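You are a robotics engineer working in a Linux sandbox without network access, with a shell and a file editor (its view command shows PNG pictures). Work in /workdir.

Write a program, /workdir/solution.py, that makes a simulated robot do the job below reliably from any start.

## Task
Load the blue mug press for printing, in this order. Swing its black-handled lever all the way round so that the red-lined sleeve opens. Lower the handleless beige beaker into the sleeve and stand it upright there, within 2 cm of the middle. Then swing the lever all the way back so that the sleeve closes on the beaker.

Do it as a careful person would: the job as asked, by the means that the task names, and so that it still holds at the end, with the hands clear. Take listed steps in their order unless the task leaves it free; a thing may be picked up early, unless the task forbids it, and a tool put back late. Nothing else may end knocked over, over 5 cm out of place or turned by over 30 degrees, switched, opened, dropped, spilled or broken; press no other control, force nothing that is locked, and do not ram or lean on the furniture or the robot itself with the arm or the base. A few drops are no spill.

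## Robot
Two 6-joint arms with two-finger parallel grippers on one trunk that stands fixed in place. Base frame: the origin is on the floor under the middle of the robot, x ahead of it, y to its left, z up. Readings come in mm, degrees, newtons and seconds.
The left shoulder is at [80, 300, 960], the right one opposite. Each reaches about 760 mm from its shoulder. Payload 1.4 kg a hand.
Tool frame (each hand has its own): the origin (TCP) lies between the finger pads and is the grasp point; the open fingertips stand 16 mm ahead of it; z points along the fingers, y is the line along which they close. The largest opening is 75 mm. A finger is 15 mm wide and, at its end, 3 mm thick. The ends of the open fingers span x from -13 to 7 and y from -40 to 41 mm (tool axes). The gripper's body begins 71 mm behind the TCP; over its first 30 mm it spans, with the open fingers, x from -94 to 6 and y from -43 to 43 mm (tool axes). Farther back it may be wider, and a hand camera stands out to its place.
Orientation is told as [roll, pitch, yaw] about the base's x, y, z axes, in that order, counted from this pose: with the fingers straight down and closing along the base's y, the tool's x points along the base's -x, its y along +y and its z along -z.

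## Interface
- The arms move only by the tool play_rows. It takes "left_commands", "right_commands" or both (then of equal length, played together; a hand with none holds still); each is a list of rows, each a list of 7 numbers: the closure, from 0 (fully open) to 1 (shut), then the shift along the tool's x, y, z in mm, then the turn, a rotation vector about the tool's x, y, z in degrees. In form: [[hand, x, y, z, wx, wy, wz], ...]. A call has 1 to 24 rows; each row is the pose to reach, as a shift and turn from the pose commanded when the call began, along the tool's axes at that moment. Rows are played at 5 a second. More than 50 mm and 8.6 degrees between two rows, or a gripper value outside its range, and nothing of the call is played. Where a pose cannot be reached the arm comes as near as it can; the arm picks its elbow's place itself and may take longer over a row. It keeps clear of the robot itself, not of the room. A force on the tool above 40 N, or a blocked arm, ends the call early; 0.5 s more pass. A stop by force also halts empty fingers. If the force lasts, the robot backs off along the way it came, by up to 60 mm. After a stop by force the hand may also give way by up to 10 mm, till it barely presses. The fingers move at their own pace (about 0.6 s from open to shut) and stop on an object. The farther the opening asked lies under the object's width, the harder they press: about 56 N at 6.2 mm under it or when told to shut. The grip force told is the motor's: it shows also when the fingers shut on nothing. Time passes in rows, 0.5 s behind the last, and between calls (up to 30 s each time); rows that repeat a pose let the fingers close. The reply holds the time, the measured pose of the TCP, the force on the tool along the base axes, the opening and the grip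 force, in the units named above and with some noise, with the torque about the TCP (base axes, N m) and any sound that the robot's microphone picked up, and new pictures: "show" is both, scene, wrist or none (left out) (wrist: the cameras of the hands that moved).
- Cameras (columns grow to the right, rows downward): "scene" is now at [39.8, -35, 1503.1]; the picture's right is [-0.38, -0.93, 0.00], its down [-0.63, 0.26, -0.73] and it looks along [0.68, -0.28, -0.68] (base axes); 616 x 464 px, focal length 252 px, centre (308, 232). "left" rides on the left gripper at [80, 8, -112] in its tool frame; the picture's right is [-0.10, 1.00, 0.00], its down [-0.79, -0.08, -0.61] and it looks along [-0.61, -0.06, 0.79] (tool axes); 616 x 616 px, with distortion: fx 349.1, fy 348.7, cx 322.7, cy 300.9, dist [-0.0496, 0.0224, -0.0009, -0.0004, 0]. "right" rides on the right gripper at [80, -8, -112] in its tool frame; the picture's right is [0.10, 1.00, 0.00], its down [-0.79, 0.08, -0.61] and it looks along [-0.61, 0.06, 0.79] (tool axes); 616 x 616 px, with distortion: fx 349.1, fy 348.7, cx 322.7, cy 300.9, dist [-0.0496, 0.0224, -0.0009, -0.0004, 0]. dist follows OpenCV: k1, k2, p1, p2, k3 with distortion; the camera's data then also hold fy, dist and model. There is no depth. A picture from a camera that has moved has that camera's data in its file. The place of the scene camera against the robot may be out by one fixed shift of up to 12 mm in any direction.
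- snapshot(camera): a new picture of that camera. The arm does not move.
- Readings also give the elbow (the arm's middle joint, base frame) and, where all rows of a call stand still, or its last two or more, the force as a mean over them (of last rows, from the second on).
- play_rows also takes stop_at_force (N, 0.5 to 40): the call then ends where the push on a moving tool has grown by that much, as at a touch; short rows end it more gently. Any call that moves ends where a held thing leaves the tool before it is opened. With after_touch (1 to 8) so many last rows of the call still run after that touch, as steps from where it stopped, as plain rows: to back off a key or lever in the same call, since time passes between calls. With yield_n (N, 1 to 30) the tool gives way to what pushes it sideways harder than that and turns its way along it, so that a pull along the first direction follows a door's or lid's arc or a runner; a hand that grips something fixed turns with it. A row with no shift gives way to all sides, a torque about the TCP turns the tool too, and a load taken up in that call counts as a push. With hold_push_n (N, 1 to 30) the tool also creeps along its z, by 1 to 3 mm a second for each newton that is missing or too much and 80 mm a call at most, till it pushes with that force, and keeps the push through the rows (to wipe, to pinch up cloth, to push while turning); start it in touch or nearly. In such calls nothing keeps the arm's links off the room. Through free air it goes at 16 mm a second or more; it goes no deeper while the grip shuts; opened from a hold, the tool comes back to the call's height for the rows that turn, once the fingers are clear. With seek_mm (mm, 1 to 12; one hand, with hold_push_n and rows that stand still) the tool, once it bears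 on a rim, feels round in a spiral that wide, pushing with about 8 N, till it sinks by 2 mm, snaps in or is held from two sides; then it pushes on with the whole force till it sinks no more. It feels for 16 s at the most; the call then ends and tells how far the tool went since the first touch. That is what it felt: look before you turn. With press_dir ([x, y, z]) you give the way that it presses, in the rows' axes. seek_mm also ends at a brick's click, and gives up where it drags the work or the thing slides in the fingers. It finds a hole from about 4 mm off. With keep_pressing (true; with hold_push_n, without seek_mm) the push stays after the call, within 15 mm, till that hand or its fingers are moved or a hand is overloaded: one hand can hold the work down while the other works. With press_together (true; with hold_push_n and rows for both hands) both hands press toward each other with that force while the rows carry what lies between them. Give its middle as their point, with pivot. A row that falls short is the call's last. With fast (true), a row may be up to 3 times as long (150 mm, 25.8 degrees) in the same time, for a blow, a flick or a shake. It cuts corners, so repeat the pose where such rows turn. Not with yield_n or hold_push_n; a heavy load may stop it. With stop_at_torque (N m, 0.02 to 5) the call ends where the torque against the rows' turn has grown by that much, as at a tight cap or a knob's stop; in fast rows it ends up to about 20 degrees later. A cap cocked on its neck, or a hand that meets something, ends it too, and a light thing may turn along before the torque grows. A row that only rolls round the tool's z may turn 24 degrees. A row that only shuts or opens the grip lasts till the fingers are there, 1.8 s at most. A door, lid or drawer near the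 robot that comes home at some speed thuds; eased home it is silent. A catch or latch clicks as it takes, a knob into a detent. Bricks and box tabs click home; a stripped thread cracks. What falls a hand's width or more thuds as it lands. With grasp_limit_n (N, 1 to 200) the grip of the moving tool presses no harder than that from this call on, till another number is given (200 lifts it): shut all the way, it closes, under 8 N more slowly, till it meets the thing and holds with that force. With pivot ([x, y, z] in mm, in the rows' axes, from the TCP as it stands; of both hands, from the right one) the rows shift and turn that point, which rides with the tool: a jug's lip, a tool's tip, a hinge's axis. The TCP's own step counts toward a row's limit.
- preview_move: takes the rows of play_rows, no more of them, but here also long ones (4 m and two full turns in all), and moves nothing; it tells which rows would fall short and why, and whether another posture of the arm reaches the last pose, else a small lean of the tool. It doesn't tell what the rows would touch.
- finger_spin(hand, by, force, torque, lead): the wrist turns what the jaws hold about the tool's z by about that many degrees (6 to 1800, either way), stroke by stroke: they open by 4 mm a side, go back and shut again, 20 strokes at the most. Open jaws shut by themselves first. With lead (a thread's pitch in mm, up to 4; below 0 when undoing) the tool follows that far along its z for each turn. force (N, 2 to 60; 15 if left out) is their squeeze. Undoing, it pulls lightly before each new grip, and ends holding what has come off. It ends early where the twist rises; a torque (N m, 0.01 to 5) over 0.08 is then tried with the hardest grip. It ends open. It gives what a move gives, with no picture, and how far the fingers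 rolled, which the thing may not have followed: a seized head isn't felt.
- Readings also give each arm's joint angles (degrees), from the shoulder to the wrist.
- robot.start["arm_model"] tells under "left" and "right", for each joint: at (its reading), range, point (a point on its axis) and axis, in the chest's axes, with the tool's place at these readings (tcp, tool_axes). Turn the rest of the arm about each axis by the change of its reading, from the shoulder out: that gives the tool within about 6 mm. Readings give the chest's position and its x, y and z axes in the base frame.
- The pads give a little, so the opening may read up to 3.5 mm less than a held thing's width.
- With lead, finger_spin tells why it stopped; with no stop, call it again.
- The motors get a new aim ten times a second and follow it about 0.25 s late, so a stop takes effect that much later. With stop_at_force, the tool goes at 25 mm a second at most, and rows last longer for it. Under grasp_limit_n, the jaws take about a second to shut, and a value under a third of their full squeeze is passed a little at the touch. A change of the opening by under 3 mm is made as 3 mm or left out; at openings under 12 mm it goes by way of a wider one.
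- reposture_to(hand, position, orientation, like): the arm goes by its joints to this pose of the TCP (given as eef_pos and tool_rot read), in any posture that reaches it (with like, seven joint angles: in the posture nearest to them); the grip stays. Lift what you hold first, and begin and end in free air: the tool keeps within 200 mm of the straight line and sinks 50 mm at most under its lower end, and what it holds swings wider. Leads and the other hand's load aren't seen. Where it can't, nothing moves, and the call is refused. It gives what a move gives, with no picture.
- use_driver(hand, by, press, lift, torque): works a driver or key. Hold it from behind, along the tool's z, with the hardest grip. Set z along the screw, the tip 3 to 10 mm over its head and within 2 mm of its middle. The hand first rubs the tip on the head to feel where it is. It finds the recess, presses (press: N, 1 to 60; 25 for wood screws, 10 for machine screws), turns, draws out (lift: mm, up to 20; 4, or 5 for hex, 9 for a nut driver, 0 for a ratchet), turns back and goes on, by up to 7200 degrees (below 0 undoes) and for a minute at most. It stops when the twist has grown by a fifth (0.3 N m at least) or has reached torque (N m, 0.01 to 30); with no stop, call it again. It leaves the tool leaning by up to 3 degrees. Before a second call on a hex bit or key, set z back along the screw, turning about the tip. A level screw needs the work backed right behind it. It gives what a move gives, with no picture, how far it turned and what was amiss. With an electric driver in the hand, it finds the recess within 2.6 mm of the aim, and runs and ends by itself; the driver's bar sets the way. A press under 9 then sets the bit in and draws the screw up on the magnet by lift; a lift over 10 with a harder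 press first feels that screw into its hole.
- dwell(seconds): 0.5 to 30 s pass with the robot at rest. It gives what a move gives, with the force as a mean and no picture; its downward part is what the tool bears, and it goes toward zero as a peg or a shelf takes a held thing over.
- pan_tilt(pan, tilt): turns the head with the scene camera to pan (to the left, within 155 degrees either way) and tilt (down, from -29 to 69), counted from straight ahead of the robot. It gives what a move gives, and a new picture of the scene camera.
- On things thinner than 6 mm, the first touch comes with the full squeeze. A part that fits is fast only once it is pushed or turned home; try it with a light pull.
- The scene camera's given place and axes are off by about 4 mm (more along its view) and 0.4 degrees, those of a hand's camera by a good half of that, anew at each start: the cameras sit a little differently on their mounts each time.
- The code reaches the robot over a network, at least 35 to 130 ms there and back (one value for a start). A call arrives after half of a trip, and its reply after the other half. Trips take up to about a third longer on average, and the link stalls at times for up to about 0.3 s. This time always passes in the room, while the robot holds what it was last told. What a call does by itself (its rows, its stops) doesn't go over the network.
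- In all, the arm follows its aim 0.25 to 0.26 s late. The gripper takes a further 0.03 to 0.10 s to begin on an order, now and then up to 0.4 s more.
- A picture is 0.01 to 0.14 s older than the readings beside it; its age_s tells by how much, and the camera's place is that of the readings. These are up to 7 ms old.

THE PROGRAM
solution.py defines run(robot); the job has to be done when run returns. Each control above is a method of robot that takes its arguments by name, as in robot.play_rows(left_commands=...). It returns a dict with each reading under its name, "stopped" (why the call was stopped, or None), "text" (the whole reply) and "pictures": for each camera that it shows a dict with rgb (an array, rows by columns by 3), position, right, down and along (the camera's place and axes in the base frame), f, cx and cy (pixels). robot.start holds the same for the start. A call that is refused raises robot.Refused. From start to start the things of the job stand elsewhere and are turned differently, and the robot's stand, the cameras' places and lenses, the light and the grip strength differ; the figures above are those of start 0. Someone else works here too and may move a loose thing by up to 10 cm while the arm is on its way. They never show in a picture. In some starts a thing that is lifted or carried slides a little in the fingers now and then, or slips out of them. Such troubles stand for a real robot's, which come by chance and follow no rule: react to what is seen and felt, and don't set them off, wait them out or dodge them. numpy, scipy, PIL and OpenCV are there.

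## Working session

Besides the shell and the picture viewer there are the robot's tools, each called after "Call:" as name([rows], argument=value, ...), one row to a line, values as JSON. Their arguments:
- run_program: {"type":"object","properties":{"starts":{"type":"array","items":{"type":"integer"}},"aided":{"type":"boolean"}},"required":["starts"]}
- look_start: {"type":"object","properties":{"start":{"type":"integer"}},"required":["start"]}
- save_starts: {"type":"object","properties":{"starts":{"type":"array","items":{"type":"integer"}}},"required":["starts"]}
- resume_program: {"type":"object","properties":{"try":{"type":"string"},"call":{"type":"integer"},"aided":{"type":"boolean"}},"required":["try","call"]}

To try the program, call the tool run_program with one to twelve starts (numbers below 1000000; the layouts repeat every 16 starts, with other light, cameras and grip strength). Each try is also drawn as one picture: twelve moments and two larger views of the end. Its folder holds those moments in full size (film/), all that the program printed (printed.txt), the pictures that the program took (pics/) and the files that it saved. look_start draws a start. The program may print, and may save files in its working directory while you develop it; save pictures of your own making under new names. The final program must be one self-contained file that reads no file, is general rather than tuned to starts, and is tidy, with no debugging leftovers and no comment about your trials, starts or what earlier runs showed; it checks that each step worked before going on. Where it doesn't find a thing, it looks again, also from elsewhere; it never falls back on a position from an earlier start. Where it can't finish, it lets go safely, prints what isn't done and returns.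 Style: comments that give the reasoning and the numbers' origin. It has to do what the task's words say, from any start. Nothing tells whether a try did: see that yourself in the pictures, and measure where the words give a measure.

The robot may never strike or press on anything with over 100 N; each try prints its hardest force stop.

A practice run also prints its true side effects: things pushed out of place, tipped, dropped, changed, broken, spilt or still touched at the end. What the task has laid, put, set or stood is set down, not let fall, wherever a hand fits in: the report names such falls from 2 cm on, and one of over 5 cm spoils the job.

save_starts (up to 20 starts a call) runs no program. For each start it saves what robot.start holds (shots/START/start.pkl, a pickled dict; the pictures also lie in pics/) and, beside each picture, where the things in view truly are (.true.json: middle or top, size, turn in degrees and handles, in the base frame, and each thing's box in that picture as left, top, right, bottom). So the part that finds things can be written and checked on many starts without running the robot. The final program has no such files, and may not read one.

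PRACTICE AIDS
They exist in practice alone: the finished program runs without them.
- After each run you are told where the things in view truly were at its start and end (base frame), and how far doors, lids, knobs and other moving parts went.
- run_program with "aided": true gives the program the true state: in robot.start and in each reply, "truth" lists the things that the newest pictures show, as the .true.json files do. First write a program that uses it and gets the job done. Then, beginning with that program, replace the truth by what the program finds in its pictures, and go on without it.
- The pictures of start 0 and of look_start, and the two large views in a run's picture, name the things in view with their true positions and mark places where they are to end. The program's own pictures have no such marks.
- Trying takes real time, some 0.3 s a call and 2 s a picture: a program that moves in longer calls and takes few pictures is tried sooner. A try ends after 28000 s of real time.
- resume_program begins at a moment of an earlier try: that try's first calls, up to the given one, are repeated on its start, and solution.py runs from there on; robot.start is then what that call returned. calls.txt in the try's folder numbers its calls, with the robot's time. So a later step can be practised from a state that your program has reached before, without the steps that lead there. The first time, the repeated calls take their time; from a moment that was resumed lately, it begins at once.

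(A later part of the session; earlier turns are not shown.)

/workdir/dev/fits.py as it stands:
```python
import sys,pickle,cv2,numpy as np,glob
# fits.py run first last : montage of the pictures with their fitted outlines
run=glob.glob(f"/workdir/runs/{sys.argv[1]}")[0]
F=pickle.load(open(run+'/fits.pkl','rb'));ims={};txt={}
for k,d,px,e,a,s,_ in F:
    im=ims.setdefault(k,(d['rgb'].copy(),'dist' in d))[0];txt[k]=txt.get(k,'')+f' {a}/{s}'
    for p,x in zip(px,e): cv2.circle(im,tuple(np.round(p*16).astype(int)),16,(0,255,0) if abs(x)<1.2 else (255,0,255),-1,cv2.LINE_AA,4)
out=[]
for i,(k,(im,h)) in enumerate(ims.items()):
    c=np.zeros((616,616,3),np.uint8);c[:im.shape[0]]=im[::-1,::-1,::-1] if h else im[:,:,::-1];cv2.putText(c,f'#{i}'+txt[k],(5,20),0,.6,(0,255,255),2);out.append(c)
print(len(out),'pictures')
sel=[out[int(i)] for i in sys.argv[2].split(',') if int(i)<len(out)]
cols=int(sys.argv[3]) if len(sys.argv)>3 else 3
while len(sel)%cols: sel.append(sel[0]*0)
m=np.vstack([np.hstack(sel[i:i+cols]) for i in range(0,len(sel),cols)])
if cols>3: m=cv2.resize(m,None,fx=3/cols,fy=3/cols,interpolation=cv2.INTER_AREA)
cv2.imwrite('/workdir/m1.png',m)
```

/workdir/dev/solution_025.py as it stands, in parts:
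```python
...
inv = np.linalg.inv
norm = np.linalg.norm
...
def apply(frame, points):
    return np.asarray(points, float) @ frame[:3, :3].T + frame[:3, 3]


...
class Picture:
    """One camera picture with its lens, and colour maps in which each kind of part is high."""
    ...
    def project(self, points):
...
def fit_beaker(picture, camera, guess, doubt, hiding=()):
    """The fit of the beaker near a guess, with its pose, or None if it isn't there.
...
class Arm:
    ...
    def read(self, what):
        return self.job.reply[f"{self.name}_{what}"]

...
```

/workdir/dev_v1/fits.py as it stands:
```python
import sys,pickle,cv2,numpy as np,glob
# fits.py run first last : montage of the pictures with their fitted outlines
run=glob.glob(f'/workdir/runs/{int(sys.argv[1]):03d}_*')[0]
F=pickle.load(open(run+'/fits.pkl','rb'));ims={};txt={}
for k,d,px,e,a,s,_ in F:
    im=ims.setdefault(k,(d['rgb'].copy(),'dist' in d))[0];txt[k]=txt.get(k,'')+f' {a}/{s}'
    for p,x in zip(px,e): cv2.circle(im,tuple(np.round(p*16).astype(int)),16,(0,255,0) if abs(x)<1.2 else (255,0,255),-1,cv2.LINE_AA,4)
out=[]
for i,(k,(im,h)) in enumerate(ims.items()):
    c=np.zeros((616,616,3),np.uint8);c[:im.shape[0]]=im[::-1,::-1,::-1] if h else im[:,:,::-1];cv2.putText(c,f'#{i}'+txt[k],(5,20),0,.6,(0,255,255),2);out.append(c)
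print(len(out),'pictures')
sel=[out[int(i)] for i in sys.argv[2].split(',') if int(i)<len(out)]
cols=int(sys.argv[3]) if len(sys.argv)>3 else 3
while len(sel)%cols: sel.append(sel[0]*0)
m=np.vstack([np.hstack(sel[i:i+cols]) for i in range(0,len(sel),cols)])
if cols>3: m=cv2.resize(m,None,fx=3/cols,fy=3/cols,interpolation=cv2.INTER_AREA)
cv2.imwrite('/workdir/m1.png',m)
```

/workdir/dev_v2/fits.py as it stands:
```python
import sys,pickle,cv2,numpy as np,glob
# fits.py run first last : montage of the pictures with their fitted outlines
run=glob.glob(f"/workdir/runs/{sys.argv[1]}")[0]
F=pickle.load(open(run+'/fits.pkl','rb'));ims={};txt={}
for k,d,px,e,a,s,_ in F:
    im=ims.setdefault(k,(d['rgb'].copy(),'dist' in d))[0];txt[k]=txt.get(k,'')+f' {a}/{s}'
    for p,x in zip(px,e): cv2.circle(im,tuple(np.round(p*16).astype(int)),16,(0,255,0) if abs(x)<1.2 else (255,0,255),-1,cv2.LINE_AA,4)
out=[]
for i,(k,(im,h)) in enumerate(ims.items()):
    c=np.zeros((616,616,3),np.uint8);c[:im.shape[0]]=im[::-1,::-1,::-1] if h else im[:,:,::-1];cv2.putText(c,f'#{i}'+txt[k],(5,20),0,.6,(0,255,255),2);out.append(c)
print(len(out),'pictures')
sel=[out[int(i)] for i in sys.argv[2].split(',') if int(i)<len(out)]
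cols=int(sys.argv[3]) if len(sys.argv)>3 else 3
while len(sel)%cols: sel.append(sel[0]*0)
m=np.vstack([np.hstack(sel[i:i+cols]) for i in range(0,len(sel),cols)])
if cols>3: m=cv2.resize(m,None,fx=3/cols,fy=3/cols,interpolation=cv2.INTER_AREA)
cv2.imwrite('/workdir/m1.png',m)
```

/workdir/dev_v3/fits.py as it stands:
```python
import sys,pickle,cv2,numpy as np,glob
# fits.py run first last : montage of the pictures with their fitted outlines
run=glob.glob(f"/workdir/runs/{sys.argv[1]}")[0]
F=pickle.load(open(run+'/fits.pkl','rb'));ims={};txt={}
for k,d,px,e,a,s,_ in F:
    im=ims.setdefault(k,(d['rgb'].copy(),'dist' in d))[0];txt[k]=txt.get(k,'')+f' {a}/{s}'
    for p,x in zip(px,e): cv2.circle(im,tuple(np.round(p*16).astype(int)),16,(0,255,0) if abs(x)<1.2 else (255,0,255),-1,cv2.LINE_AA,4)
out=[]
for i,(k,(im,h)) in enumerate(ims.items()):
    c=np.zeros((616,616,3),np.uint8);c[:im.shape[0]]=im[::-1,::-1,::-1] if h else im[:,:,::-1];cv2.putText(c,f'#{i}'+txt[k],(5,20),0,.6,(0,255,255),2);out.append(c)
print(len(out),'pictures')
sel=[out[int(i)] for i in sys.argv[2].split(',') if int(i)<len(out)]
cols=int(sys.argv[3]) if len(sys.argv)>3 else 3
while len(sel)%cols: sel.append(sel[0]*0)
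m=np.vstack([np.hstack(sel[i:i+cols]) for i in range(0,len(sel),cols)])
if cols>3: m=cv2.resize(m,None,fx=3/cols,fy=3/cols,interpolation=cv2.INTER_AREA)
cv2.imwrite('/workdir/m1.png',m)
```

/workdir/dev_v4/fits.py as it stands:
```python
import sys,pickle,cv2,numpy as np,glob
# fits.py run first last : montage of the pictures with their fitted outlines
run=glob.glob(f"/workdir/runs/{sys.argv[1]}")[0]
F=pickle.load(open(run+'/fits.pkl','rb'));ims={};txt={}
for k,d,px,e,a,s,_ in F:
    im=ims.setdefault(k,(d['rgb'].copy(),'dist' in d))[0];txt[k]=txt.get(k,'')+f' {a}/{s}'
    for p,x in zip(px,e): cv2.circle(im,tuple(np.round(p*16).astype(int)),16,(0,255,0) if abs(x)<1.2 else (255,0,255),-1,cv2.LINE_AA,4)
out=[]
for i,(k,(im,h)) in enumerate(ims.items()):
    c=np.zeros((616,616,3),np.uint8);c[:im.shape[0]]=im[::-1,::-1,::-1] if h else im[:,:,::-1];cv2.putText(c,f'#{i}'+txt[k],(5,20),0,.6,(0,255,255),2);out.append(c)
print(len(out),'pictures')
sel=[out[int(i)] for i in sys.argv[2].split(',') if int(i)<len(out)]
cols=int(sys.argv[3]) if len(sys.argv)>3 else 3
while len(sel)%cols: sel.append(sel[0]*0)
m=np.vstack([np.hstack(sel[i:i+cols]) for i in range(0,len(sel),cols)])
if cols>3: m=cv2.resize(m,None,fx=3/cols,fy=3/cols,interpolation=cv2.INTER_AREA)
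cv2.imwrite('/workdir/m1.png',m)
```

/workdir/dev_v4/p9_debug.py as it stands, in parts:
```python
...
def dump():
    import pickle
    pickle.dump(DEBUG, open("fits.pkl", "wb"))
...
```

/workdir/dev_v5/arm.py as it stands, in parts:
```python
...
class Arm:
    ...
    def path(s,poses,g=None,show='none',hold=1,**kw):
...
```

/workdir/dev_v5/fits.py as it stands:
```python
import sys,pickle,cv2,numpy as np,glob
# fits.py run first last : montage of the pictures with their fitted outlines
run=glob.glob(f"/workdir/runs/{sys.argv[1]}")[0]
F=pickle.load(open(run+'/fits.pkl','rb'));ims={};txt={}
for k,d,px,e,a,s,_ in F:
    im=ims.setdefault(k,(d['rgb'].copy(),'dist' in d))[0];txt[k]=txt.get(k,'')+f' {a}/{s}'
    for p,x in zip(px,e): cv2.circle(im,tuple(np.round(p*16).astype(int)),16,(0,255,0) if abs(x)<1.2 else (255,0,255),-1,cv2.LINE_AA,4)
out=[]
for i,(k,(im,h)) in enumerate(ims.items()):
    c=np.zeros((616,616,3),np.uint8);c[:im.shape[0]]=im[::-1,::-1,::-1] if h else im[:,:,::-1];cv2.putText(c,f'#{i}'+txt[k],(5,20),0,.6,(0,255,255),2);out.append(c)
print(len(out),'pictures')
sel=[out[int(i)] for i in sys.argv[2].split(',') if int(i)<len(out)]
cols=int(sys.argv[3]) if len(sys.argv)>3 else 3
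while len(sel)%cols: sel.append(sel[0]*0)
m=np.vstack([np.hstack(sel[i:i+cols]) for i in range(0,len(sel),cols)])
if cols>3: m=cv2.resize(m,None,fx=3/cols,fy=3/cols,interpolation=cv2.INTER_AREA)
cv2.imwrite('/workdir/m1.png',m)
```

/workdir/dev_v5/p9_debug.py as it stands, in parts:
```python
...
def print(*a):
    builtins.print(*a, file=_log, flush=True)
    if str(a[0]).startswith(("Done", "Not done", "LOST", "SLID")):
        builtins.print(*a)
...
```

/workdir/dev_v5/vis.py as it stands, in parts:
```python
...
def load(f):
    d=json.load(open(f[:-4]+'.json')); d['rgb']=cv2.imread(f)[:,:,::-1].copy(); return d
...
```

Call:
run_program(starts=[411,307,405,409,413,415], aided=true)

```text
start 411: the program ran to its end; ended at 297 s after 147 calls; force stops 0; side effects: none; picture: runs/027_start411/film.png
truly, at the start (base frame, mm): mug press clamp middle [578.0, 158.0, 974.0], turned to 58.0 degrees (shut 0.0, open 58.0); bisque beaker middle [607.0, -72.0, 933.0], turned 170.0 degrees; mug press cradle top [648.0, 150.0, 904.0], turned -90.0 degrees; hardboard place mat middle [563.0, 430.0, 886.0], turned -87.0 degrees; hardboard place mat middle [563.0, 430.0, 882.0], turned -90.0 degrees; mug press jaw middle [623.0, 154.0, 949.0], turned to -0.0 degrees (shut 0.0, open 14.0); transfer card middle [728.0, 430.0, 883.0], turned -93.0 degrees; transfer card middle [728.0, 430.0, 881.0], turned -90.0 degrees; mug press middle [683.0, 150.0, 960.0], turned -90.0 degrees; mug with transfer middle [718.0, -97.0, 927.0], turned -90.0 degrees; screen bench fourth unit top drawer middle [667.0, 557.0, 741.0], slid to 0.0 (shut 0.0, open 380.0)
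truly, at the end (base frame, mm): mug press clamp middle [560.0, 237.0, 974.0], turned to 0.0 degrees (shut 0.0, open 58.0); bisque beaker middle [612.0, -73.0, 933.0], turned 168.0 degrees; mug press cradle top [648.0, 150.0, 904.0], turned -90.0 degrees; hardboard place mat middle [563.0, 430.0, 886.0], turned -87.0 degrees; hardboard place mat middle [563.0, 430.0, 882.0], turned -90.0 degrees; mug press jaw middle [580.0, 196.0, 949.0], turned to -0.0 degrees (shut 0.0, open 14.0)
truly, parts that move: mug press clamp turns from 0 (shut) to 58 (open) degrees: 58 at the start, -0 to 58 on the way, 0 at the end; mug press jaw turns from 0 (shut) to 14 (open) degrees: -0 at the start, -0 to -0 on the way, -0 at the end; screen bench fourth unit top drawer slides from 0 (shut) to 380 (open) mm: 0 at the start, 0 to 0 on the way, 0 at the end; mug press power switch turns from -24 (shut) to 24 (open) degrees: -24 at the start, -24 to -24 on the way, -24 at the end; heat press heat dial turns from 0 (shut) to 180 (open) degrees: 0 at the start, 0 to 0 on the way, 0 at the end
Not done: stand the beaker in the sleeve, close the sleeve on it (the beaker doesn't come to stand in the sleeve).

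start 307: the program ran to its end; ended at 296 s after 161 calls; force stops 0; side effects: none; picture: runs/027_start307/film.png
truly, at the start (base frame, mm): mug press clamp middle [528.0, 8.0, 974.0], turned to 58.0 degrees (shut 0.0, open 58.0); bisque beaker middle [451.0, -224.0, 933.0], turned -79.0 degrees; mug press cradle top [598.0, 0.0, 904.0], turned -90.0 degrees; hardboard place mat middle [513.0, 280.0, 886.0], turned -87.0 degrees; hardboard place mat middle [513.0, 280.0, 882.0], turned -90.0 degrees; heat press heat dial middle [599.0, 465.0, 922.0], turned to 0.0 degrees (shut 0.0, open 180.0); transfer card middle [678.0, 280.0, 883.0], turned -93.0 degrees; transfer card middle [678.0, 280.0, 881.0], turned -90.0 degrees; screen bench fourth unit top drawer middle [617.0, 407.0, 741.0], slid to 0.0 (shut 0.0, open 380.0); heat press power switch middle [631.0, 480.0, 1015.0], turned to -24.0 degrees (shut -24.0, open 24.0); mug press jaw middle [573.0, 4.0, 949.0], turned to -0.0 degrees (shut 0.0, open 14.0); mug with transfer middle [668.0, -247.0, 927.0], turned -90.0 degrees; screen bench fourth unit second drawer middle [617.0, 407.0, 595.0], slid to 0.0 (shut 0.0, open 380.0); mug press middle [633.0, 0.0, 960.0], turned -90.0 degrees; heat press middle [698.0, 625.0, 947.0], turned -90.0 degrees
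truly, at the end (base frame, mm): mug press clamp middle [528.0, 8.0, 974.0], turned to 57.9 degrees (shut 0.0, open 58.0); bisque beaker middle [606.0, -2.0, 958.0], turned -106.0 degrees; hardboard place mat middle [513.0, 280.0, 886.0], turned -87.0 degrees; hardboard place mat middle [513.0, 280.0, 882.0], turned -90.0 degrees; heat press power switch middle [631.0, 480.0, 1015.0], turned to -24.0 degrees (shut -24.0, open 24.0); heat press heat dial middle [599.0, 465.0, 922.0], turned to 0.0 degrees (shut 0.0, open 180.0); mug with transfer middle [668.0, -247.0, 927.0], turned -90.0 degrees; transfer card middle [678.0, 280.0, 883.0], turned -93.0 degrees; transfer card middle [678.0, 280.0, 881.0], turned -90.0 degrees
truly, parts that move: mug press clamp turns from 0 (shut) to 58 (open) degrees: 58 at the start, -0 to 58 on the way, 57.9 at the end; heat press heat dial turns from 0 (shut) to 180 (open) degrees: 0 at the start, 0 to 0 on the way, 0 at the end; screen bench fourth unit top drawer slides from 0 (shut) to 380 (open) mm: 0 at the start, 0 to 0 on the way, 0 at the end; heat press power switch turns from -24 (shut) to 24 (open) degrees: -24 at the start, -24 to -24 on the way, -24 at the end; mug press jaw turns from 0 (shut) to 14 (open) degrees: -0 at the start, -0 to 3.7 on the way, 3.6 at the end; screen bench fourth unit second drawer slides from 0 (shut) to 380 (open) mm: 0 at the start, 0 to 0 on the way, 0 at the end; mug press power switch turns from -24 (shut) to 24 (open) degrees: -24 at the start, -24 to -24 on the way, -24 at the end
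Done: the beaker stands in the closed sleeve, 8 mm from its middle.

start 405: the program ran to its end; ended at 166 s after 90 calls; force stops 0; side effects: none; picture: runs/027_start405/film.png
truly, at the start (base frame, mm): mug press clamp middle [578.0, 158.0, 974.0], turned to 58.0 degrees (shut 0.0, open 58.0); bisque beaker middle [560.0, -136.0, 933.0], turned 95.0 degrees; hardboard place mat middle [563.0, 430.0, 886.0], turned -87.0 degrees; hardboard place mat middle [563.0, 430.0, 882.0], turned -90.0 degrees; mug press jaw middle [623.0, 154.0, 949.0], turned to -0.0 degrees (shut 0.0, open 14.0); transfer card middle [728.0, 430.0, 883.0], turned -93.0 degrees; transfer card middle [728.0, 430.0, 881.0], turned -90.0 degrees; mug press middle [683.0, 150.0, 960.0], turned -90.0 degrees; mug with transfer middle [718.0, -97.0, 927.0], turned -90.0 degrees; screen bench fourth unit top drawer middle [667.0, 557.0, 741.0], slid to 0.0 (shut 0.0, open 380.0); heat press heat dial middle [649.0, 615.0, 922.0], turned to 0.0 degrees (shut 0.0, open 180.0)
truly, at the end (base frame, mm): mug press clamp middle [578.0, 158.0, 974.0], turned to 57.9 degrees (shut 0.0, open 58.0); bisque beaker middle [656.0, 151.0, 958.0], turned 111.0 degrees; hardboard place mat middle [563.0, 430.0, 886.0], turned -87.0 degrees; hardboard place mat middle [563.0, 430.0, 882.0], turned -90.0 degrees; mug press jaw middle [620.0, 154.0, 949.0], turned to 2.4 degrees (shut 0.0, open 14.0)
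truly, parts that move: mug press clamp turns from 0 (shut) to 58 (open) degrees: 58 at the start, -0 to 58 on the way, 57.9 at the end; mug press jaw turns from 0 (shut) to 14 (open) degrees: -0 at the start, -0 to 2.5 on the way, 2.4 at the end; screen bench fourth unit top drawer slides from 0 (shut) to 380 (open) mm: 0 at the start, 0 to 0 on the way, 0 at the end; heat press heat dial turns from 0 (shut) to 180 (open) degrees: 0 at the start, 0 to 0 on the way, 0 at the end; mug press power switch turns from -24 (shut) to 24 (open) degrees: -24 at the start, -24 to -24 on the way, -24 at the end
Done: the beaker stands in the closed sleeve, 7 mm from its middle.

start 409: the program ran to its end; ended at 154 s after 81 calls; force stops 0; side effects: none; picture: runs/027_start409/film.png
truly, at the start (base frame, mm): mug press clamp middle [528.0, 8.0, 974.0], turned to 58.0 degrees (shut 0.0, open 58.0); bisque beaker middle [500.0, -188.0, 933.0], turned 48.0 degrees; hardboard place mat middle [513.0, 280.0, 886.0], turned -87.0 degrees; hardboard place mat middle [513.0, 280.0, 882.0], turned -90.0 degrees; heat press heat dial middle [599.0, 465.0, 922.0], turned to 0.0 degrees (shut 0.0, open 180.0); transfer card middle [678.0, 280.0, 883.0], turned -93.0 degrees; transfer card middle [678.0, 280.0, 881.0], turned -90.0 degrees; mug with transfer middle [668.0, -247.0, 927.0], turned -90.0 degrees; screen bench fourth unit top drawer middle [617.0, 407.0, 741.0], slid to 0.0 (shut 0.0, open 380.0); mug press jaw middle [573.0, 4.0, 949.0], turned to -0.0 degrees (shut 0.0, open 14.0); screen bench fourth unit second drawer middle [617.0, 407.0, 595.0], slid to 0.0 (shut 0.0, open 380.0); mug press middle [633.0, 0.0, 960.0], turned -90.0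 degrees; heat press middle [698.0, 625.0, 947.0], turned -90.0 degrees; screen bench fifth unit door middle [449.0, -162.0, 466.0], turned to 0.0 degrees (shut 0.0, open 95.0)
truly, at the end (base frame, mm): mug press clamp middle [528.0, 8.0, 974.0], turned to 57.9 degrees (shut 0.0, open 58.0); bisque beaker middle [605.0, 3.0, 958.0], turned 70.0 degrees; mug press cradle top [598.0, 0.0, 904.0], turned -90.0 degrees; hardboard place mat middle [513.0, 280.0, 886.0], turned -87.0 degrees; hardboard place mat middle [513.0, 280.0, 882.0], turned -90.0 degrees; heat press power switch middle [631.0, 480.0, 1015.0], turned to -24.0 degrees (shut -24.0, open 24.0); heat press heat dial middle [599.0, 465.0, 922.0], turned to 0.0 degrees (shut 0.0, open 180.0); mug with transfer middle [668.0, -247.0, 927.0], turned -90.0 degrees; transfer card middle [678.0, 280.0, 883.0], turned -93.0 degrees; transfer card middle [678.0, 280.0, 881.0], turned -90.0 degrees
truly, parts that move: mug press clamp turns from 0 (shut) to 58 (open) degrees: 58 at the start, -0 to 58 on the way, 57.9 at the end; heat press heat dial turns from 0 (shut) to 180 (open) degrees: 0 at the start, 0 to 0 on the way, 0 at the end; screen bench fourth unit top drawer slides from 0 (shut) to 380 (open) mm: 0 at the start, 0 to 0 on the way, 0 at the end; mug press jaw turns from 0 (shut) to 14 (open) degrees: -0 at the start, -0 to 2.9 on the way, 2.8 at the end; screen bench fourth unit second drawer slides from 0 (shut) to 380 (open) mm: 0 at the start, 0 to 0 on the way, 0 at the end; screen bench fifth unit door turns from 0 (shut) to 95 (open) degrees: 0 at the start, 0 to 0 on the way, 0 at the end; heat press power switch turns from -24 (shut) to 24 (open) degrees: -24 at the start, -24 to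 -24 on the way, -24 at the end; mug press power switch turns from -24 (shut) to 24 (open) degrees: -24 at the start, -24 to -24 on the way, -24 at the end
Done: the beaker stands in the closed sleeve, 9 mm from its middle.

start 413: the program ran to its end; ended at 169 s after 86 calls; force stops 0; side effects: none; picture: runs/027_start413/film.png
truly, at the start (base frame, mm): mug press clamp middle [528.0, 8.0, 974.0], turned to 58.0 degrees (shut 0.0, open 58.0); bisque beaker middle [484.0, -250.0, 933.0], turned -116.0 degrees; mug press cradle top [598.0, 0.0, 904.0], turned -90.0 degrees; hardboard place mat middle [513.0, 280.0, 886.0], turned -87.0 degrees; hardboard place mat middle [513.0, 280.0, 882.0], turned -90.0 degrees; heat press heat dial middle [599.0, 465.0, 922.0], turned to 0.0 degrees (shut 0.0, open 180.0); transfer card middle [678.0, 280.0, 883.0], turned -93.0 degrees; transfer card middle [678.0, 280.0, 881.0], turned -90.0 degrees; screen bench fourth unit top drawer middle [617.0, 407.0, 741.0], slid to 0.0 (shut 0.0, open 380.0); mug press jaw middle [573.0, 4.0, 949.0], turned to -0.0 degrees (shut 0.0, open 14.0); mug with transfer middle [668.0, -247.0, 927.0], turned -90.0 degrees; screen bench fourth unit second drawer middle [617.0, 407.0, 595.0], slid to 0.0 (shut 0.0, open 380.0); mug press middle [633.0, 0.0, 960.0], turned -90.0 degrees; heat press middle [698.0, 625.0, 947.0], turned -90.0 degrees
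truly, at the end (base frame, mm): mug press clamp middle [528.0, 8.0, 974.0], turned to 57.9 degrees (shut 0.0, open 58.0); bisque beaker middle [605.0, 3.0, 958.0], turned -108.0 degrees; mug press cradle top [598.0, 0.0, 904.0], turned -90.0 degrees; hardboard place mat middle [513.0, 280.0, 886.0], turned -87.0 degrees; hardboard place mat middle [513.0, 280.0, 882.0], turned -90.0 degrees; heat press power switch middle [631.0, 480.0, 1015.0], turned to -24.0 degrees (shut -24.0, open 24.0); heat press heat dial middle [599.0, 465.0, 922.0], turned to 0.0 degrees (shut 0.0, open 180.0); mug with transfer middle [668.0, -247.0, 927.0], turned -90.0 degrees; transfer card middle [678.0, 280.0, 883.0], turned -93.0 degrees; transfer card middle [678.0, 280.0, 881.0], turned -90.0 degrees
truly, parts that move: mug press clamp turns from 0 (shut) to 58 (open) degrees: 58 at the start, -0 to 58 on the way, 57.9 at the end; heat press heat dial turns from 0 (shut) to 180 (open) degrees: 0 at the start, 0 to 0 on the way, 0 at the end; screen bench fourth unit top drawer slides from 0 (shut) to 380 (open) mm: 0 at the start, 0 to 0 on the way, 0 at the end; mug press jaw turns from 0 (shut) to 14 (open) degrees: -0 at the start, -0 to 2.7 on the way, 2.6 at the end; screen bench fourth unit second drawer slides from 0 (shut) to 380 (open) mm: 0 at the start, 0 to 0 on the way, 0 at the end; mug press power switch turns from -24 (shut) to 24 (open) degrees: -24 at the start, -24 to -24 on the way, -24 at the end; heat press power switch turns from -24 (shut) to 24 (open) degrees: -24 at the start, -24 to -24 on the way, -24 at the end
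Done: the beaker stands in the closed sleeve, 9 mm from its middle.

start 415: the program ran to its end; ended at 164 s after 91 calls; force stops 0; side effects: none; picture: runs/027_start415/film.png
truly, at the start (base frame, mm): mug press clamp middle [528.0, -42.0, 974.0], turned to 58.0 degrees (shut 0.0, open 58.0); bisque beaker middle [454.0, -140.0, 933.0], turned -91.0 degrees; hardboard place mat middle [513.0, 230.0, 886.0], turned -87.0 degrees; hardboard place mat middle [513.0, 230.0, 882.0], turned -90.0 degrees; heat press heat dial middle [599.0, 415.0, 922.0], turned to 0.0 degrees (shut 0.0, open 180.0); mug with transfer middle [668.0, -297.0, 927.0], turned -90.0 degrees; screen bench fourth unit top drawer middle [617.0, 357.0, 741.0], slid to 0.0 (shut 0.0, open 380.0); transfer card middle [678.0, 230.0, 883.0], turned -93.0 degrees; transfer card middle [678.0, 230.0, 881.0], turned -90.0 degrees; mug press jaw middle [573.0, -46.0, 949.0], turned to -0.0 degrees (shut 0.0, open 14.0); screen bench fourth unit second drawer middle [617.0, 357.0, 595.0], slid to 0.0 (shut 0.0, open 380.0); mug press middle [633.0, -50.0, 960.0], turned -90.0 degrees; heat press middle [698.0, 575.0, 947.0], turned -90.0 degrees; screen bench fifth unit door middle [449.0, -212.0, 466.0], turned to 0.0 degrees (shut 0.0, open 95.0)
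truly, at the end (base frame, mm): mug press clamp middle [528.0, -42.0, 974.0], turned to 57.9 degrees (shut 0.0, open 58.0); bisque beaker middle [605.0, -47.0, 958.0], turned -109.0 degrees; mug press cradle top [598.0, -50.0, 904.0], turned -90.0 degrees; hardboard place mat middle [513.0, 230.0, 886.0], turned -87.0 degrees; hardboard place mat middle [513.0, 230.0, 882.0], turned -90.0 degrees; heat press power switch middle [631.0, 430.0, 1015.0], turned to -24.0 degrees (shut -24.0, open 24.0); heat press heat dial middle [599.0, 415.0, 922.0], turned to 0.0 degrees (shut 0.0, open 180.0); mug with transfer middle [668.0, -297.0, 927.0], turned -90.0 degrees; mug press jaw middle [570.0, -46.0, 949.0], turned to 2.7 degrees (shut 0.0, open 14.0); heat press hot plate middle [683.0, 620.0, 1117.0], slid to -0.0 (shut 0.0, open 14.0); transfer card middle [678.0, 230.0, 883.0], turned -93.0 degrees; transfer card middle [678.0, 230.0, 881.0], turned -90.0 degrees
truly, parts that move: mug press clamp turns from 0 (shut) to 58 (open) degrees: 58 at the start, -0 to 58 on the way, 57.9 at the end; heat press heat dial turns from 0 (shut) to 180 (open) degrees: 0 at the start, 0 to 0 on the way, 0 at the end; screen bench fourth unit top drawer slides from 0 (shut) to 380 (open) mm: 0 at the start, 0 to 0 on the way, 0 at the end; mug press jaw turns from 0 (shut) to 14 (open) degrees: -0 at the start, -0 to 2.9 on the way, 2.7 at the end; screen bench fourth unit second drawer slides from 0 (shut) to 380 (open) mm: 0 at the start, 0 to 0 on the way, 0 at the end; screen bench fifth unit door turns from 0 (shut) to 95 (open) degrees: 0 at the start, 0 to 0 on the way, 0 at the end; heat press hot plate slides from 0 (shut) to 14 (open) mm: -0 at the start, -0 to -0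 on the way, -0 at the end; mug press power switch turns from -24 (shut) to 24 (open) degrees: -24 at the start, -24 to -24 on the way, -24 at the end
Done: the beaker stands in the closed sleeve, 6 mm from its middle.
```

```bash
cd /workdir; grep -v "^   \(left\|right\) t" runs/027_start307/log.txt | cut -c1-130 | grep -v "clamp\|look \|TRUE" | head -70
cat > dev/corp.py <<'E'
import sys,pickle,glob,numpy as np
from multiprocessing import Pool
src=sys.argv[1]; gains=[float(g) for g in sys.argv[2].split(',')]; pat=sys.argv[3] if len(sys.argv)>3 else '027_*'
exec(open(src).read().split("# practice only")[0])
def one(path):
    out=[]
    for i,(data,cover,camera,guess,doubt,hiding,res) in enumerate(pickle.load(open(path,'rb'))):
        row=[]
        for g in gains:
            d=dict(data); d['rgb']=np.clip(data['rgb']*g,0,255).astype(np.uint8)
            p=Picture(d); p.cover=cover
            f=fit_beaker(p,camera,guess,doubt,hiding)
            row.append(None if f is None else (f.share,f.pose))
        out.append((path.split('/')[-2],i,'dist' in data,float((data['rgb'][...,0]>=250).mean()),res,row))
    return out
if __name__=='__main__':
    with Pool(3) as P: R=sum(P.map(one,sorted(glob.glob(f'/workdir/runs/{pat}/corpus.pkl'))),[])
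    pickle.dump(R,open('/tmp/corp_'+src.split('/')[-1][:-3]+'.pkl','wb'))
    for run in sorted({r[0] for r in R}):
        for hand in (True,False):
            rs=[r for r in R if r[0]==run and r[2]==hand]
            s=f"{run} {'hand' if hand else 'head'} n={len(rs):3d} was {sum(r[4] is not None for r in rs):3d} |"
            for k,g in enumerate(gains):
                ok=[r for r in rs if r[5][k]]
                dev=[norm(apply(r[5][k][1],[0,0,100])-apply(r[4],[0,0,100])) for r in ok if r[4] is not None]
                s+=f" g{g}: {len(ok):3d} share {np.mean([r[5][k][0] for r in ok]) if ok else 0:.2f} dev {np.mean(dev) if dev else 0:.1f}/{max(dev) if dev else 0:.1f} |"
            print(s)
E
nproc; time OMP_NUM_THREADS=1 python3 dev/corp.py dev/solution_025.py 0.6,1,1.2,1.45
```

```text
lever seen 0.1
lever seen 0.1
lever seen 58.0
beaker at [-146.5 -226.9   -1. ]
PLAN right [ 1.  0. 24.] 54
   beaker 112 138 foot [-146.6 -227.1   -1.3] lean 2.4
   beaker 94 118 foot [-148.2 -227.5   -0.5] lean 1.2
   beaker 108 133 foot [-148.1 -227.1    0.9] lean 1.3
   width 7.0
   beaker 121 137 foot [-148.7 -227.5    1.3] lean 0.9
   width 2.9
   beaker 105 144 foot [-135.6 -228.3    1.6] lean 1.1
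   beaker 123 150 foot [-135.1 -227.1    1. ] lean 1.4
   width 3.2
   beaker 118 134 foot [-147.2 -238.7   15.7] lean 7.3
   hold [ 1.9 -3.6 -0.7 -3.3  3.3  1.7] False
   beaker 107 134 foot [-100.1 -164.9   27.8] lean 0.8
   hold [ 2.  -3.8 -0.6 -3.5  3.3  1.8] False
   beaker 90 134 foot [-15.2   0.1  28.4] lean 1.5
   hold [ 2.  -3.2 -0.5 -2.9  3.4  1.4] False
   beaker 107 134 foot [-0.4  1.1 51.7] lean 0.9
   hold [ 2.1 -3.7 -0.4 -3.1  3.4  1.8] False
   set down True [ 6.9  3.1 26.4]
   beaker 124 170 foot [ 6.7  3.3 27.4] lean 2.4
stands True
lever seen 58.0
lever seen 60.0
lever seen 0.3
   beaker not seen 40 76
   beaker not seen 32 81
   beaker not seen 36 67
stands False
lever seen 0.4
lever seen 0.1
lever seen 58.5
beaker at [ 8.7  3.1 24.2]
PLAN right [ 1.  0. 24.] 56
   beaker 96 131 foot [ 5.6  2.9 27.2] lean 1.6
   beaker 88 110 foot [ 6.7  2.5 27. ] lean 1.0
   beaker 105 131 foot [ 5.7  2.8 27.7] lean 0.9
   width 2.6
   beaker 109 129 foot [ 6.1  0.7 27.7] lean 0.8
   beaker 114 140 foot [ 6.2  0.1 27. ] lean 0.7
   width 3.5
   beaker 117 143 foot [  3.3 -11.1  49.9] lean 3.3
   hold [ 2.   1.4 -0.3 -3.   3.6 -3.5] False
   beaker 107 144 foot [ 3.7 -5.5 28.7] lean 1.1
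   hold [ 1.8  1.8 -0.4 -2.7  3.7 -3.7] False
   set down True [ 6.3 -2.4 28. ]
   beaker 128 170 foot [11.3 -1.1 25.1] lean 4.4
stands True
lever seen 58.4
lever seen 60.0
lever seen 0.3
   beaker 46 75 foot [ 8.2  0.2 26.9] lean 1.2
stands True
Done: the beaker stands in the closed sleeve, 8 mm from its middle.
2
027_start307 hand n= 23 was  20 | g0.6:  21 share 0.77 dev 0.2/2.6 | g1.0:  20 share 0.78 dev 0.0/0.0 | g1.2:   6 share 0.66 dev 0.4/1.8 | g1.45:   0 share 0.00 dev 0.0/0.0 |
027_start307 head n= 18 was   5 | g0.6:   5 share 0.91 dev 0.0/0.0 | g1.0:   5 share 0.91 dev 0.0/0.0 | g1.2:   5 share 0.91 dev 0.1/0.2 | g1.45:   0 share 0.00 dev 0.0/0.0 |
027_start405 hand n= 12 was  12 | g0.6:  12 share 0.87 dev 0.0/0.0 | g1.0:  12 share 0.87 dev 0.0/0.0 | g1.2:  10 share 0.84 dev 0.4/2.4 | g1.45:   0 share 0.00 dev 0.0/0.0 |
027_start405 head n= 12 was   2 | g0.6:   2 share 0.91 dev 0.1/0.2 | g1.0:   2 share 0.90 dev 0.0/0.0 | g1.2:   1 share 0.87 dev 0.5/0.5 | g1.45:   0 share 0.00 dev 0.0/0.0 |
027_start409 hand n= 11 was  11 | g0.6:  11 share 0.89 dev 0.0/0.1 | g1.0:  11 share 0.89 dev 0.0/0.0 | g1.2:  10 share 0.80 dev 0.7/2.5 | g1.45:   3 share 0.72 dev 0.1/0.1 |
027_start409 head n= 12 was   2 | g0.6:   2 share 0.80 dev 0.1/0.3 | g1.0:   2 share 0.82 dev 0.0/0.0 | g1.2:   2 share 0.77 dev 0.3/0.5 | g1.45:   2 share 0.78 dev 0.3/0.5 |
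027_start411 hand n= 28 was  16 | g0.6:  16 share 0.76 dev 0.1/0.5 | g1.0:  16 share 0.76 dev 0.0/0.0 | g1.2:   5 share 0.90 dev 0.1/0.2 | g1.45:   5 share 0.88 dev 0.1/0.3 |
027_start411 head n= 66 was  11 | g0.6:  11 share 0.81 dev 0.3/1.3 | g1.0:  11 share 0.79 dev 0.0/0.0 | g1.2:  11 share 0.74 dev 2.3/3.2 | g1.45:   0 share 0.00 dev 0.0/0.0 |
027_start413 hand n= 12 was  12 | g0.6:  12 share 0.88 dev 0.0/0.0 | g1.0:  12 share 0.88 dev 0.0/0.0 | g1.2:  11 share 0.81 dev 0.9/4.7 | g1.45:   1 share 0.59 dev 0.3/0.3 |
027_start413 head n= 12 was   2 | g0.6:   2 share 0.77 dev 0.0/0.0 | g1.0:   2 share 0.78 dev 0.0/0.0 | g1.2:   2 share 0.78 dev 0.0/0.0 | g1.45:   1 share 0.56 dev 1.4/1.4 |
027_start415 hand n= 11 was  11 | g0.6:  11 share 0.88 dev 0.0/0.0 | g1.0:  11 share 0.87 dev 0.0/0.0 | g1.2:  11 share 0.87 dev 0.0/0.0 | g1.45:  11 share 0.80 dev 0.8/3.3 |
027_start415 head n= 12 was   2 | g0.6:   2 share 0.88 dev 0.0/0.0 | g1.0:   2 share 0.89 dev 0.0/0.0 | g1.2:   2 share 0.89 dev 0.0/0.0 | g1.45:   2 share 0.89 dev 0.2/0.2 |
real	0m52.121s
user	1m39.606s
sys	0m1.605s
```

```bash
cd /workdir; python3 dev/fits.py 027_start307 0 3; python3 - <<'E'
import pickle
F=pickle.load(open('/workdir/runs/027_start307/fits.pkl','rb'));txt={}
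for k,d,px,e,a,s,_ in F: txt[k]=txt.get(k,'')+f' {a}/{s}'
for i,t in enumerate(txt.values()): print(i,t,end=';')
E
python3 dev/fits.py 027_start307 20,21,22,23,24,25 3; ls shots | wc -l; ls shots/$(ls shots | head -1) shots/$(ls shots | head -1)/pics
```

```text
39 pictures
0  111/113 111/113 111/113 60/71 10/32 6/37;1  108/122;2  77/79;3  81/98;4  49/67 15/50 0/47;5  108/118;6  56/67 112/138;7  44/50 94/118;8  41/48 108/133;9  39/40 121/137;10  40/40 105/144;11  26/29 123/150;12  32/42 118/134;13  38/39 107/134;14  68/68 90/134;15  69/75 107/134;16  99/115 124/170;17  97/111;18  62/96;19  71/72;20  110/123 40/76;21  111/126 32/81;22  106/116 36/67;23  108/121;24  71/74;25  79/95;26  50/50 50/51 47/47;27  89/96 96/131;28  95/101 88/110;29  92/105 105/131;30  94/101 109/129;31  90/106 114/140;32  68/74 117/143;33  83/92 107/144;34  97/115 128/170;35  95/112;36  64/98;37  69/71;38  110/123 46/75;39 pictures
16
shots/0:
pics
start.pkl

shots/0/pics:
000_left.json
000_left.png
000_left.true.json
000_right.json
000_right.png
000_right.true.json
000_scene.json
000_scene.png
000_scene.true.json
```

View /workdir/m1.png

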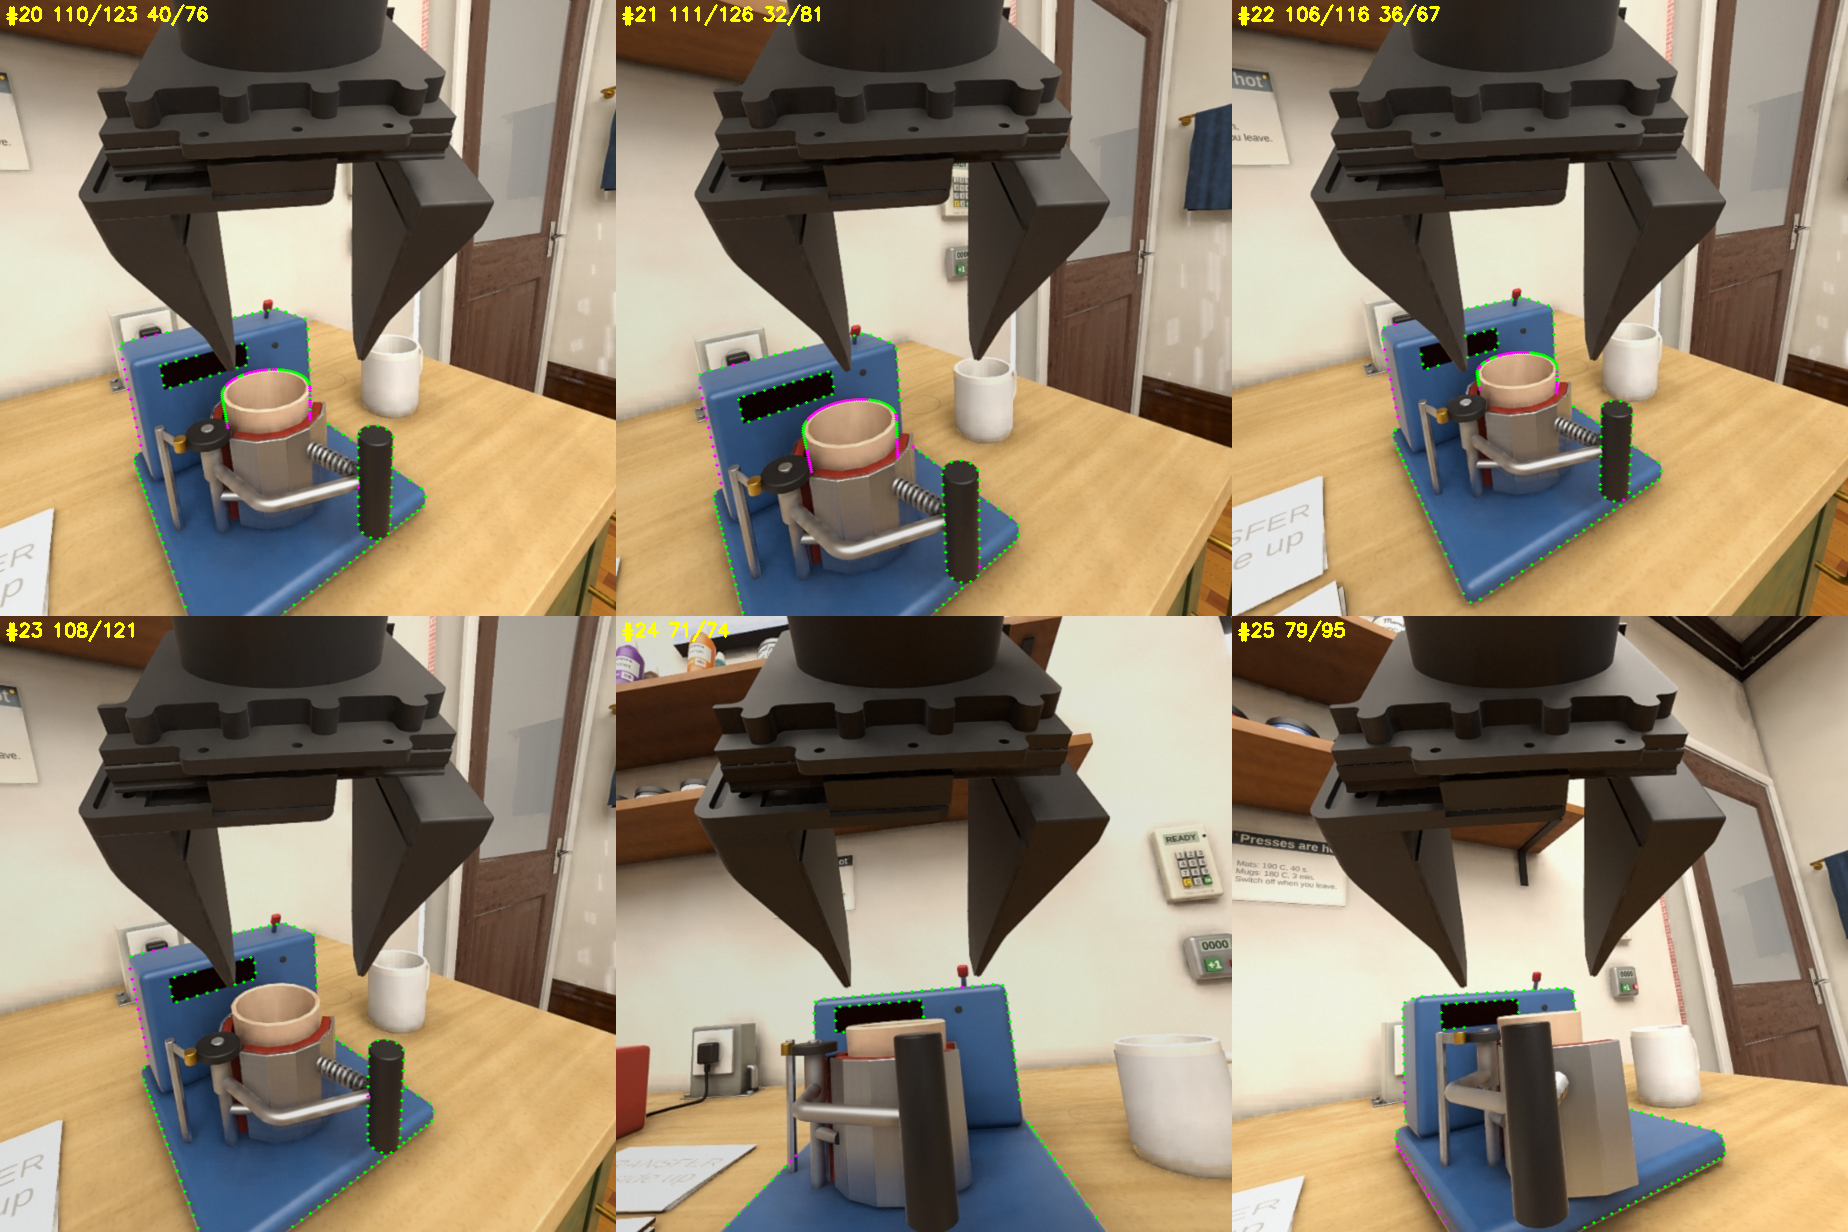

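```bash
cd /workdir; cat > /tmp/a.py <<'E'
import sys,pickle,numpy as np,cv2,glob
exec(open('/workdir/dev/solution_025.py').read())
np.set_printoptions(suppress=True,linewidth=200,precision=2)
C=pickle.load(open('/workdir/runs/027_start307/corpus.pkl','rb'))
tiles=[]
for data,cover,camera,guess,doubt,hiding,res in C:
    if 'dist' in data and res is None:
        p=Picture(data);p.cover=cover
        fit_beaker(p,camera,guess,doubt,hiding)
        c=p.project(apply(inv(camera)@guess,[[0,0,100]]))[0].astype(int)
        cut=lambda a:cv2.resize(a[c[1]-70:c[1]+70,c[0]-70:c[0]+70][::-1,::-1],None,fx=3,fy=3,interpolation=cv2.INTER_NEAREST)
        g=lambda a:cv2.cvtColor(np.clip(a*255,0,255).astype(np.uint8),cv2.COLOR_GRAY2BGR)
        tiles.append(np.hstack([cut(data['rgb'][...,::-1].copy()),cut(g(p.maps['beige'])),cut(g(p.pink*4)),cut(g(p.warmth*1.5))]))
        if len(tiles)==2:
            for r in range(c[1]+40,c[1]-30,-2): print(r,data['rgb'][r,c[0]+5],'%.3f %.3f %.2f'%(p.pink[r,c[0]+5],p.warmth[r,c[0]+5],p.maps['beige'][r,c[0]+5]))
cv2.imwrite('/workdir/m1.png',np.vstack(tiles))
E
python3 /tmp/a.py
```

```text
225 [ 54  79 114] -0.205 -0.359 -0.20
223 [ 53  78 112] -0.199 -0.359 -0.20
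221 [ 52  73 108] -0.175 -0.366 -0.20
219 [ 51  70 102] -0.129 -0.338 -0.20
217 [72 76 88] -0.004 -0.093 -0.20
215 [222 210 186] 0.013 0.114 -0.20
213 [214 186 150] 0.050 0.197 0.11
211 [209 172 136] 0.093 0.226 0.78
209 [210 172 136] 0.101 0.229 0.80
207 [209 171 135] 0.101 0.228 0.80
205 [210 171 136] 0.102 0.228 0.80
203 [209 171 135] 0.100 0.229 0.80
201 [208 170 134] 0.101 0.229 0.80
199 [205 167 133] 0.103 0.227 0.80
197 [207 169 134] 0.101 0.229 0.80
195 [202 165 129] 0.102 0.233 0.80
193 [200 162 127] 0.105 0.233 0.80
191 [195 158 124] 0.105 0.235 0.80
189 [194 158 124] 0.102 0.237 0.80
187 [190 154 121] 0.106 0.236 0.80
185 [189 152 120] 0.111 0.234 0.80
183 [186 150 117] 0.110 0.236 0.80
181 [186 149 117] 0.113 0.236 0.80
179 [183 147 115] 0.114 0.237 0.80
177 [181 145 113] 0.113 0.241 0.80
175 [179 143 111] 0.114 0.243 0.80
173 [174 143 110] 0.087 0.232 0.69
171 [226 202 169] 0.043 0.187 -0.01
169 [228 201 167] 0.053 0.188 0.14
167 [206 168 134] 0.100 0.214 0.80
165 [208 168 135] 0.117 0.216 0.80
163 [204 165 131] 0.117 0.221 0.80
161 [202 162 130] 0.120 0.217 0.79
159 [198 159 127] 0.121 0.217 0.78
157 [193 155 124] 0.123 0.218 0.75
```

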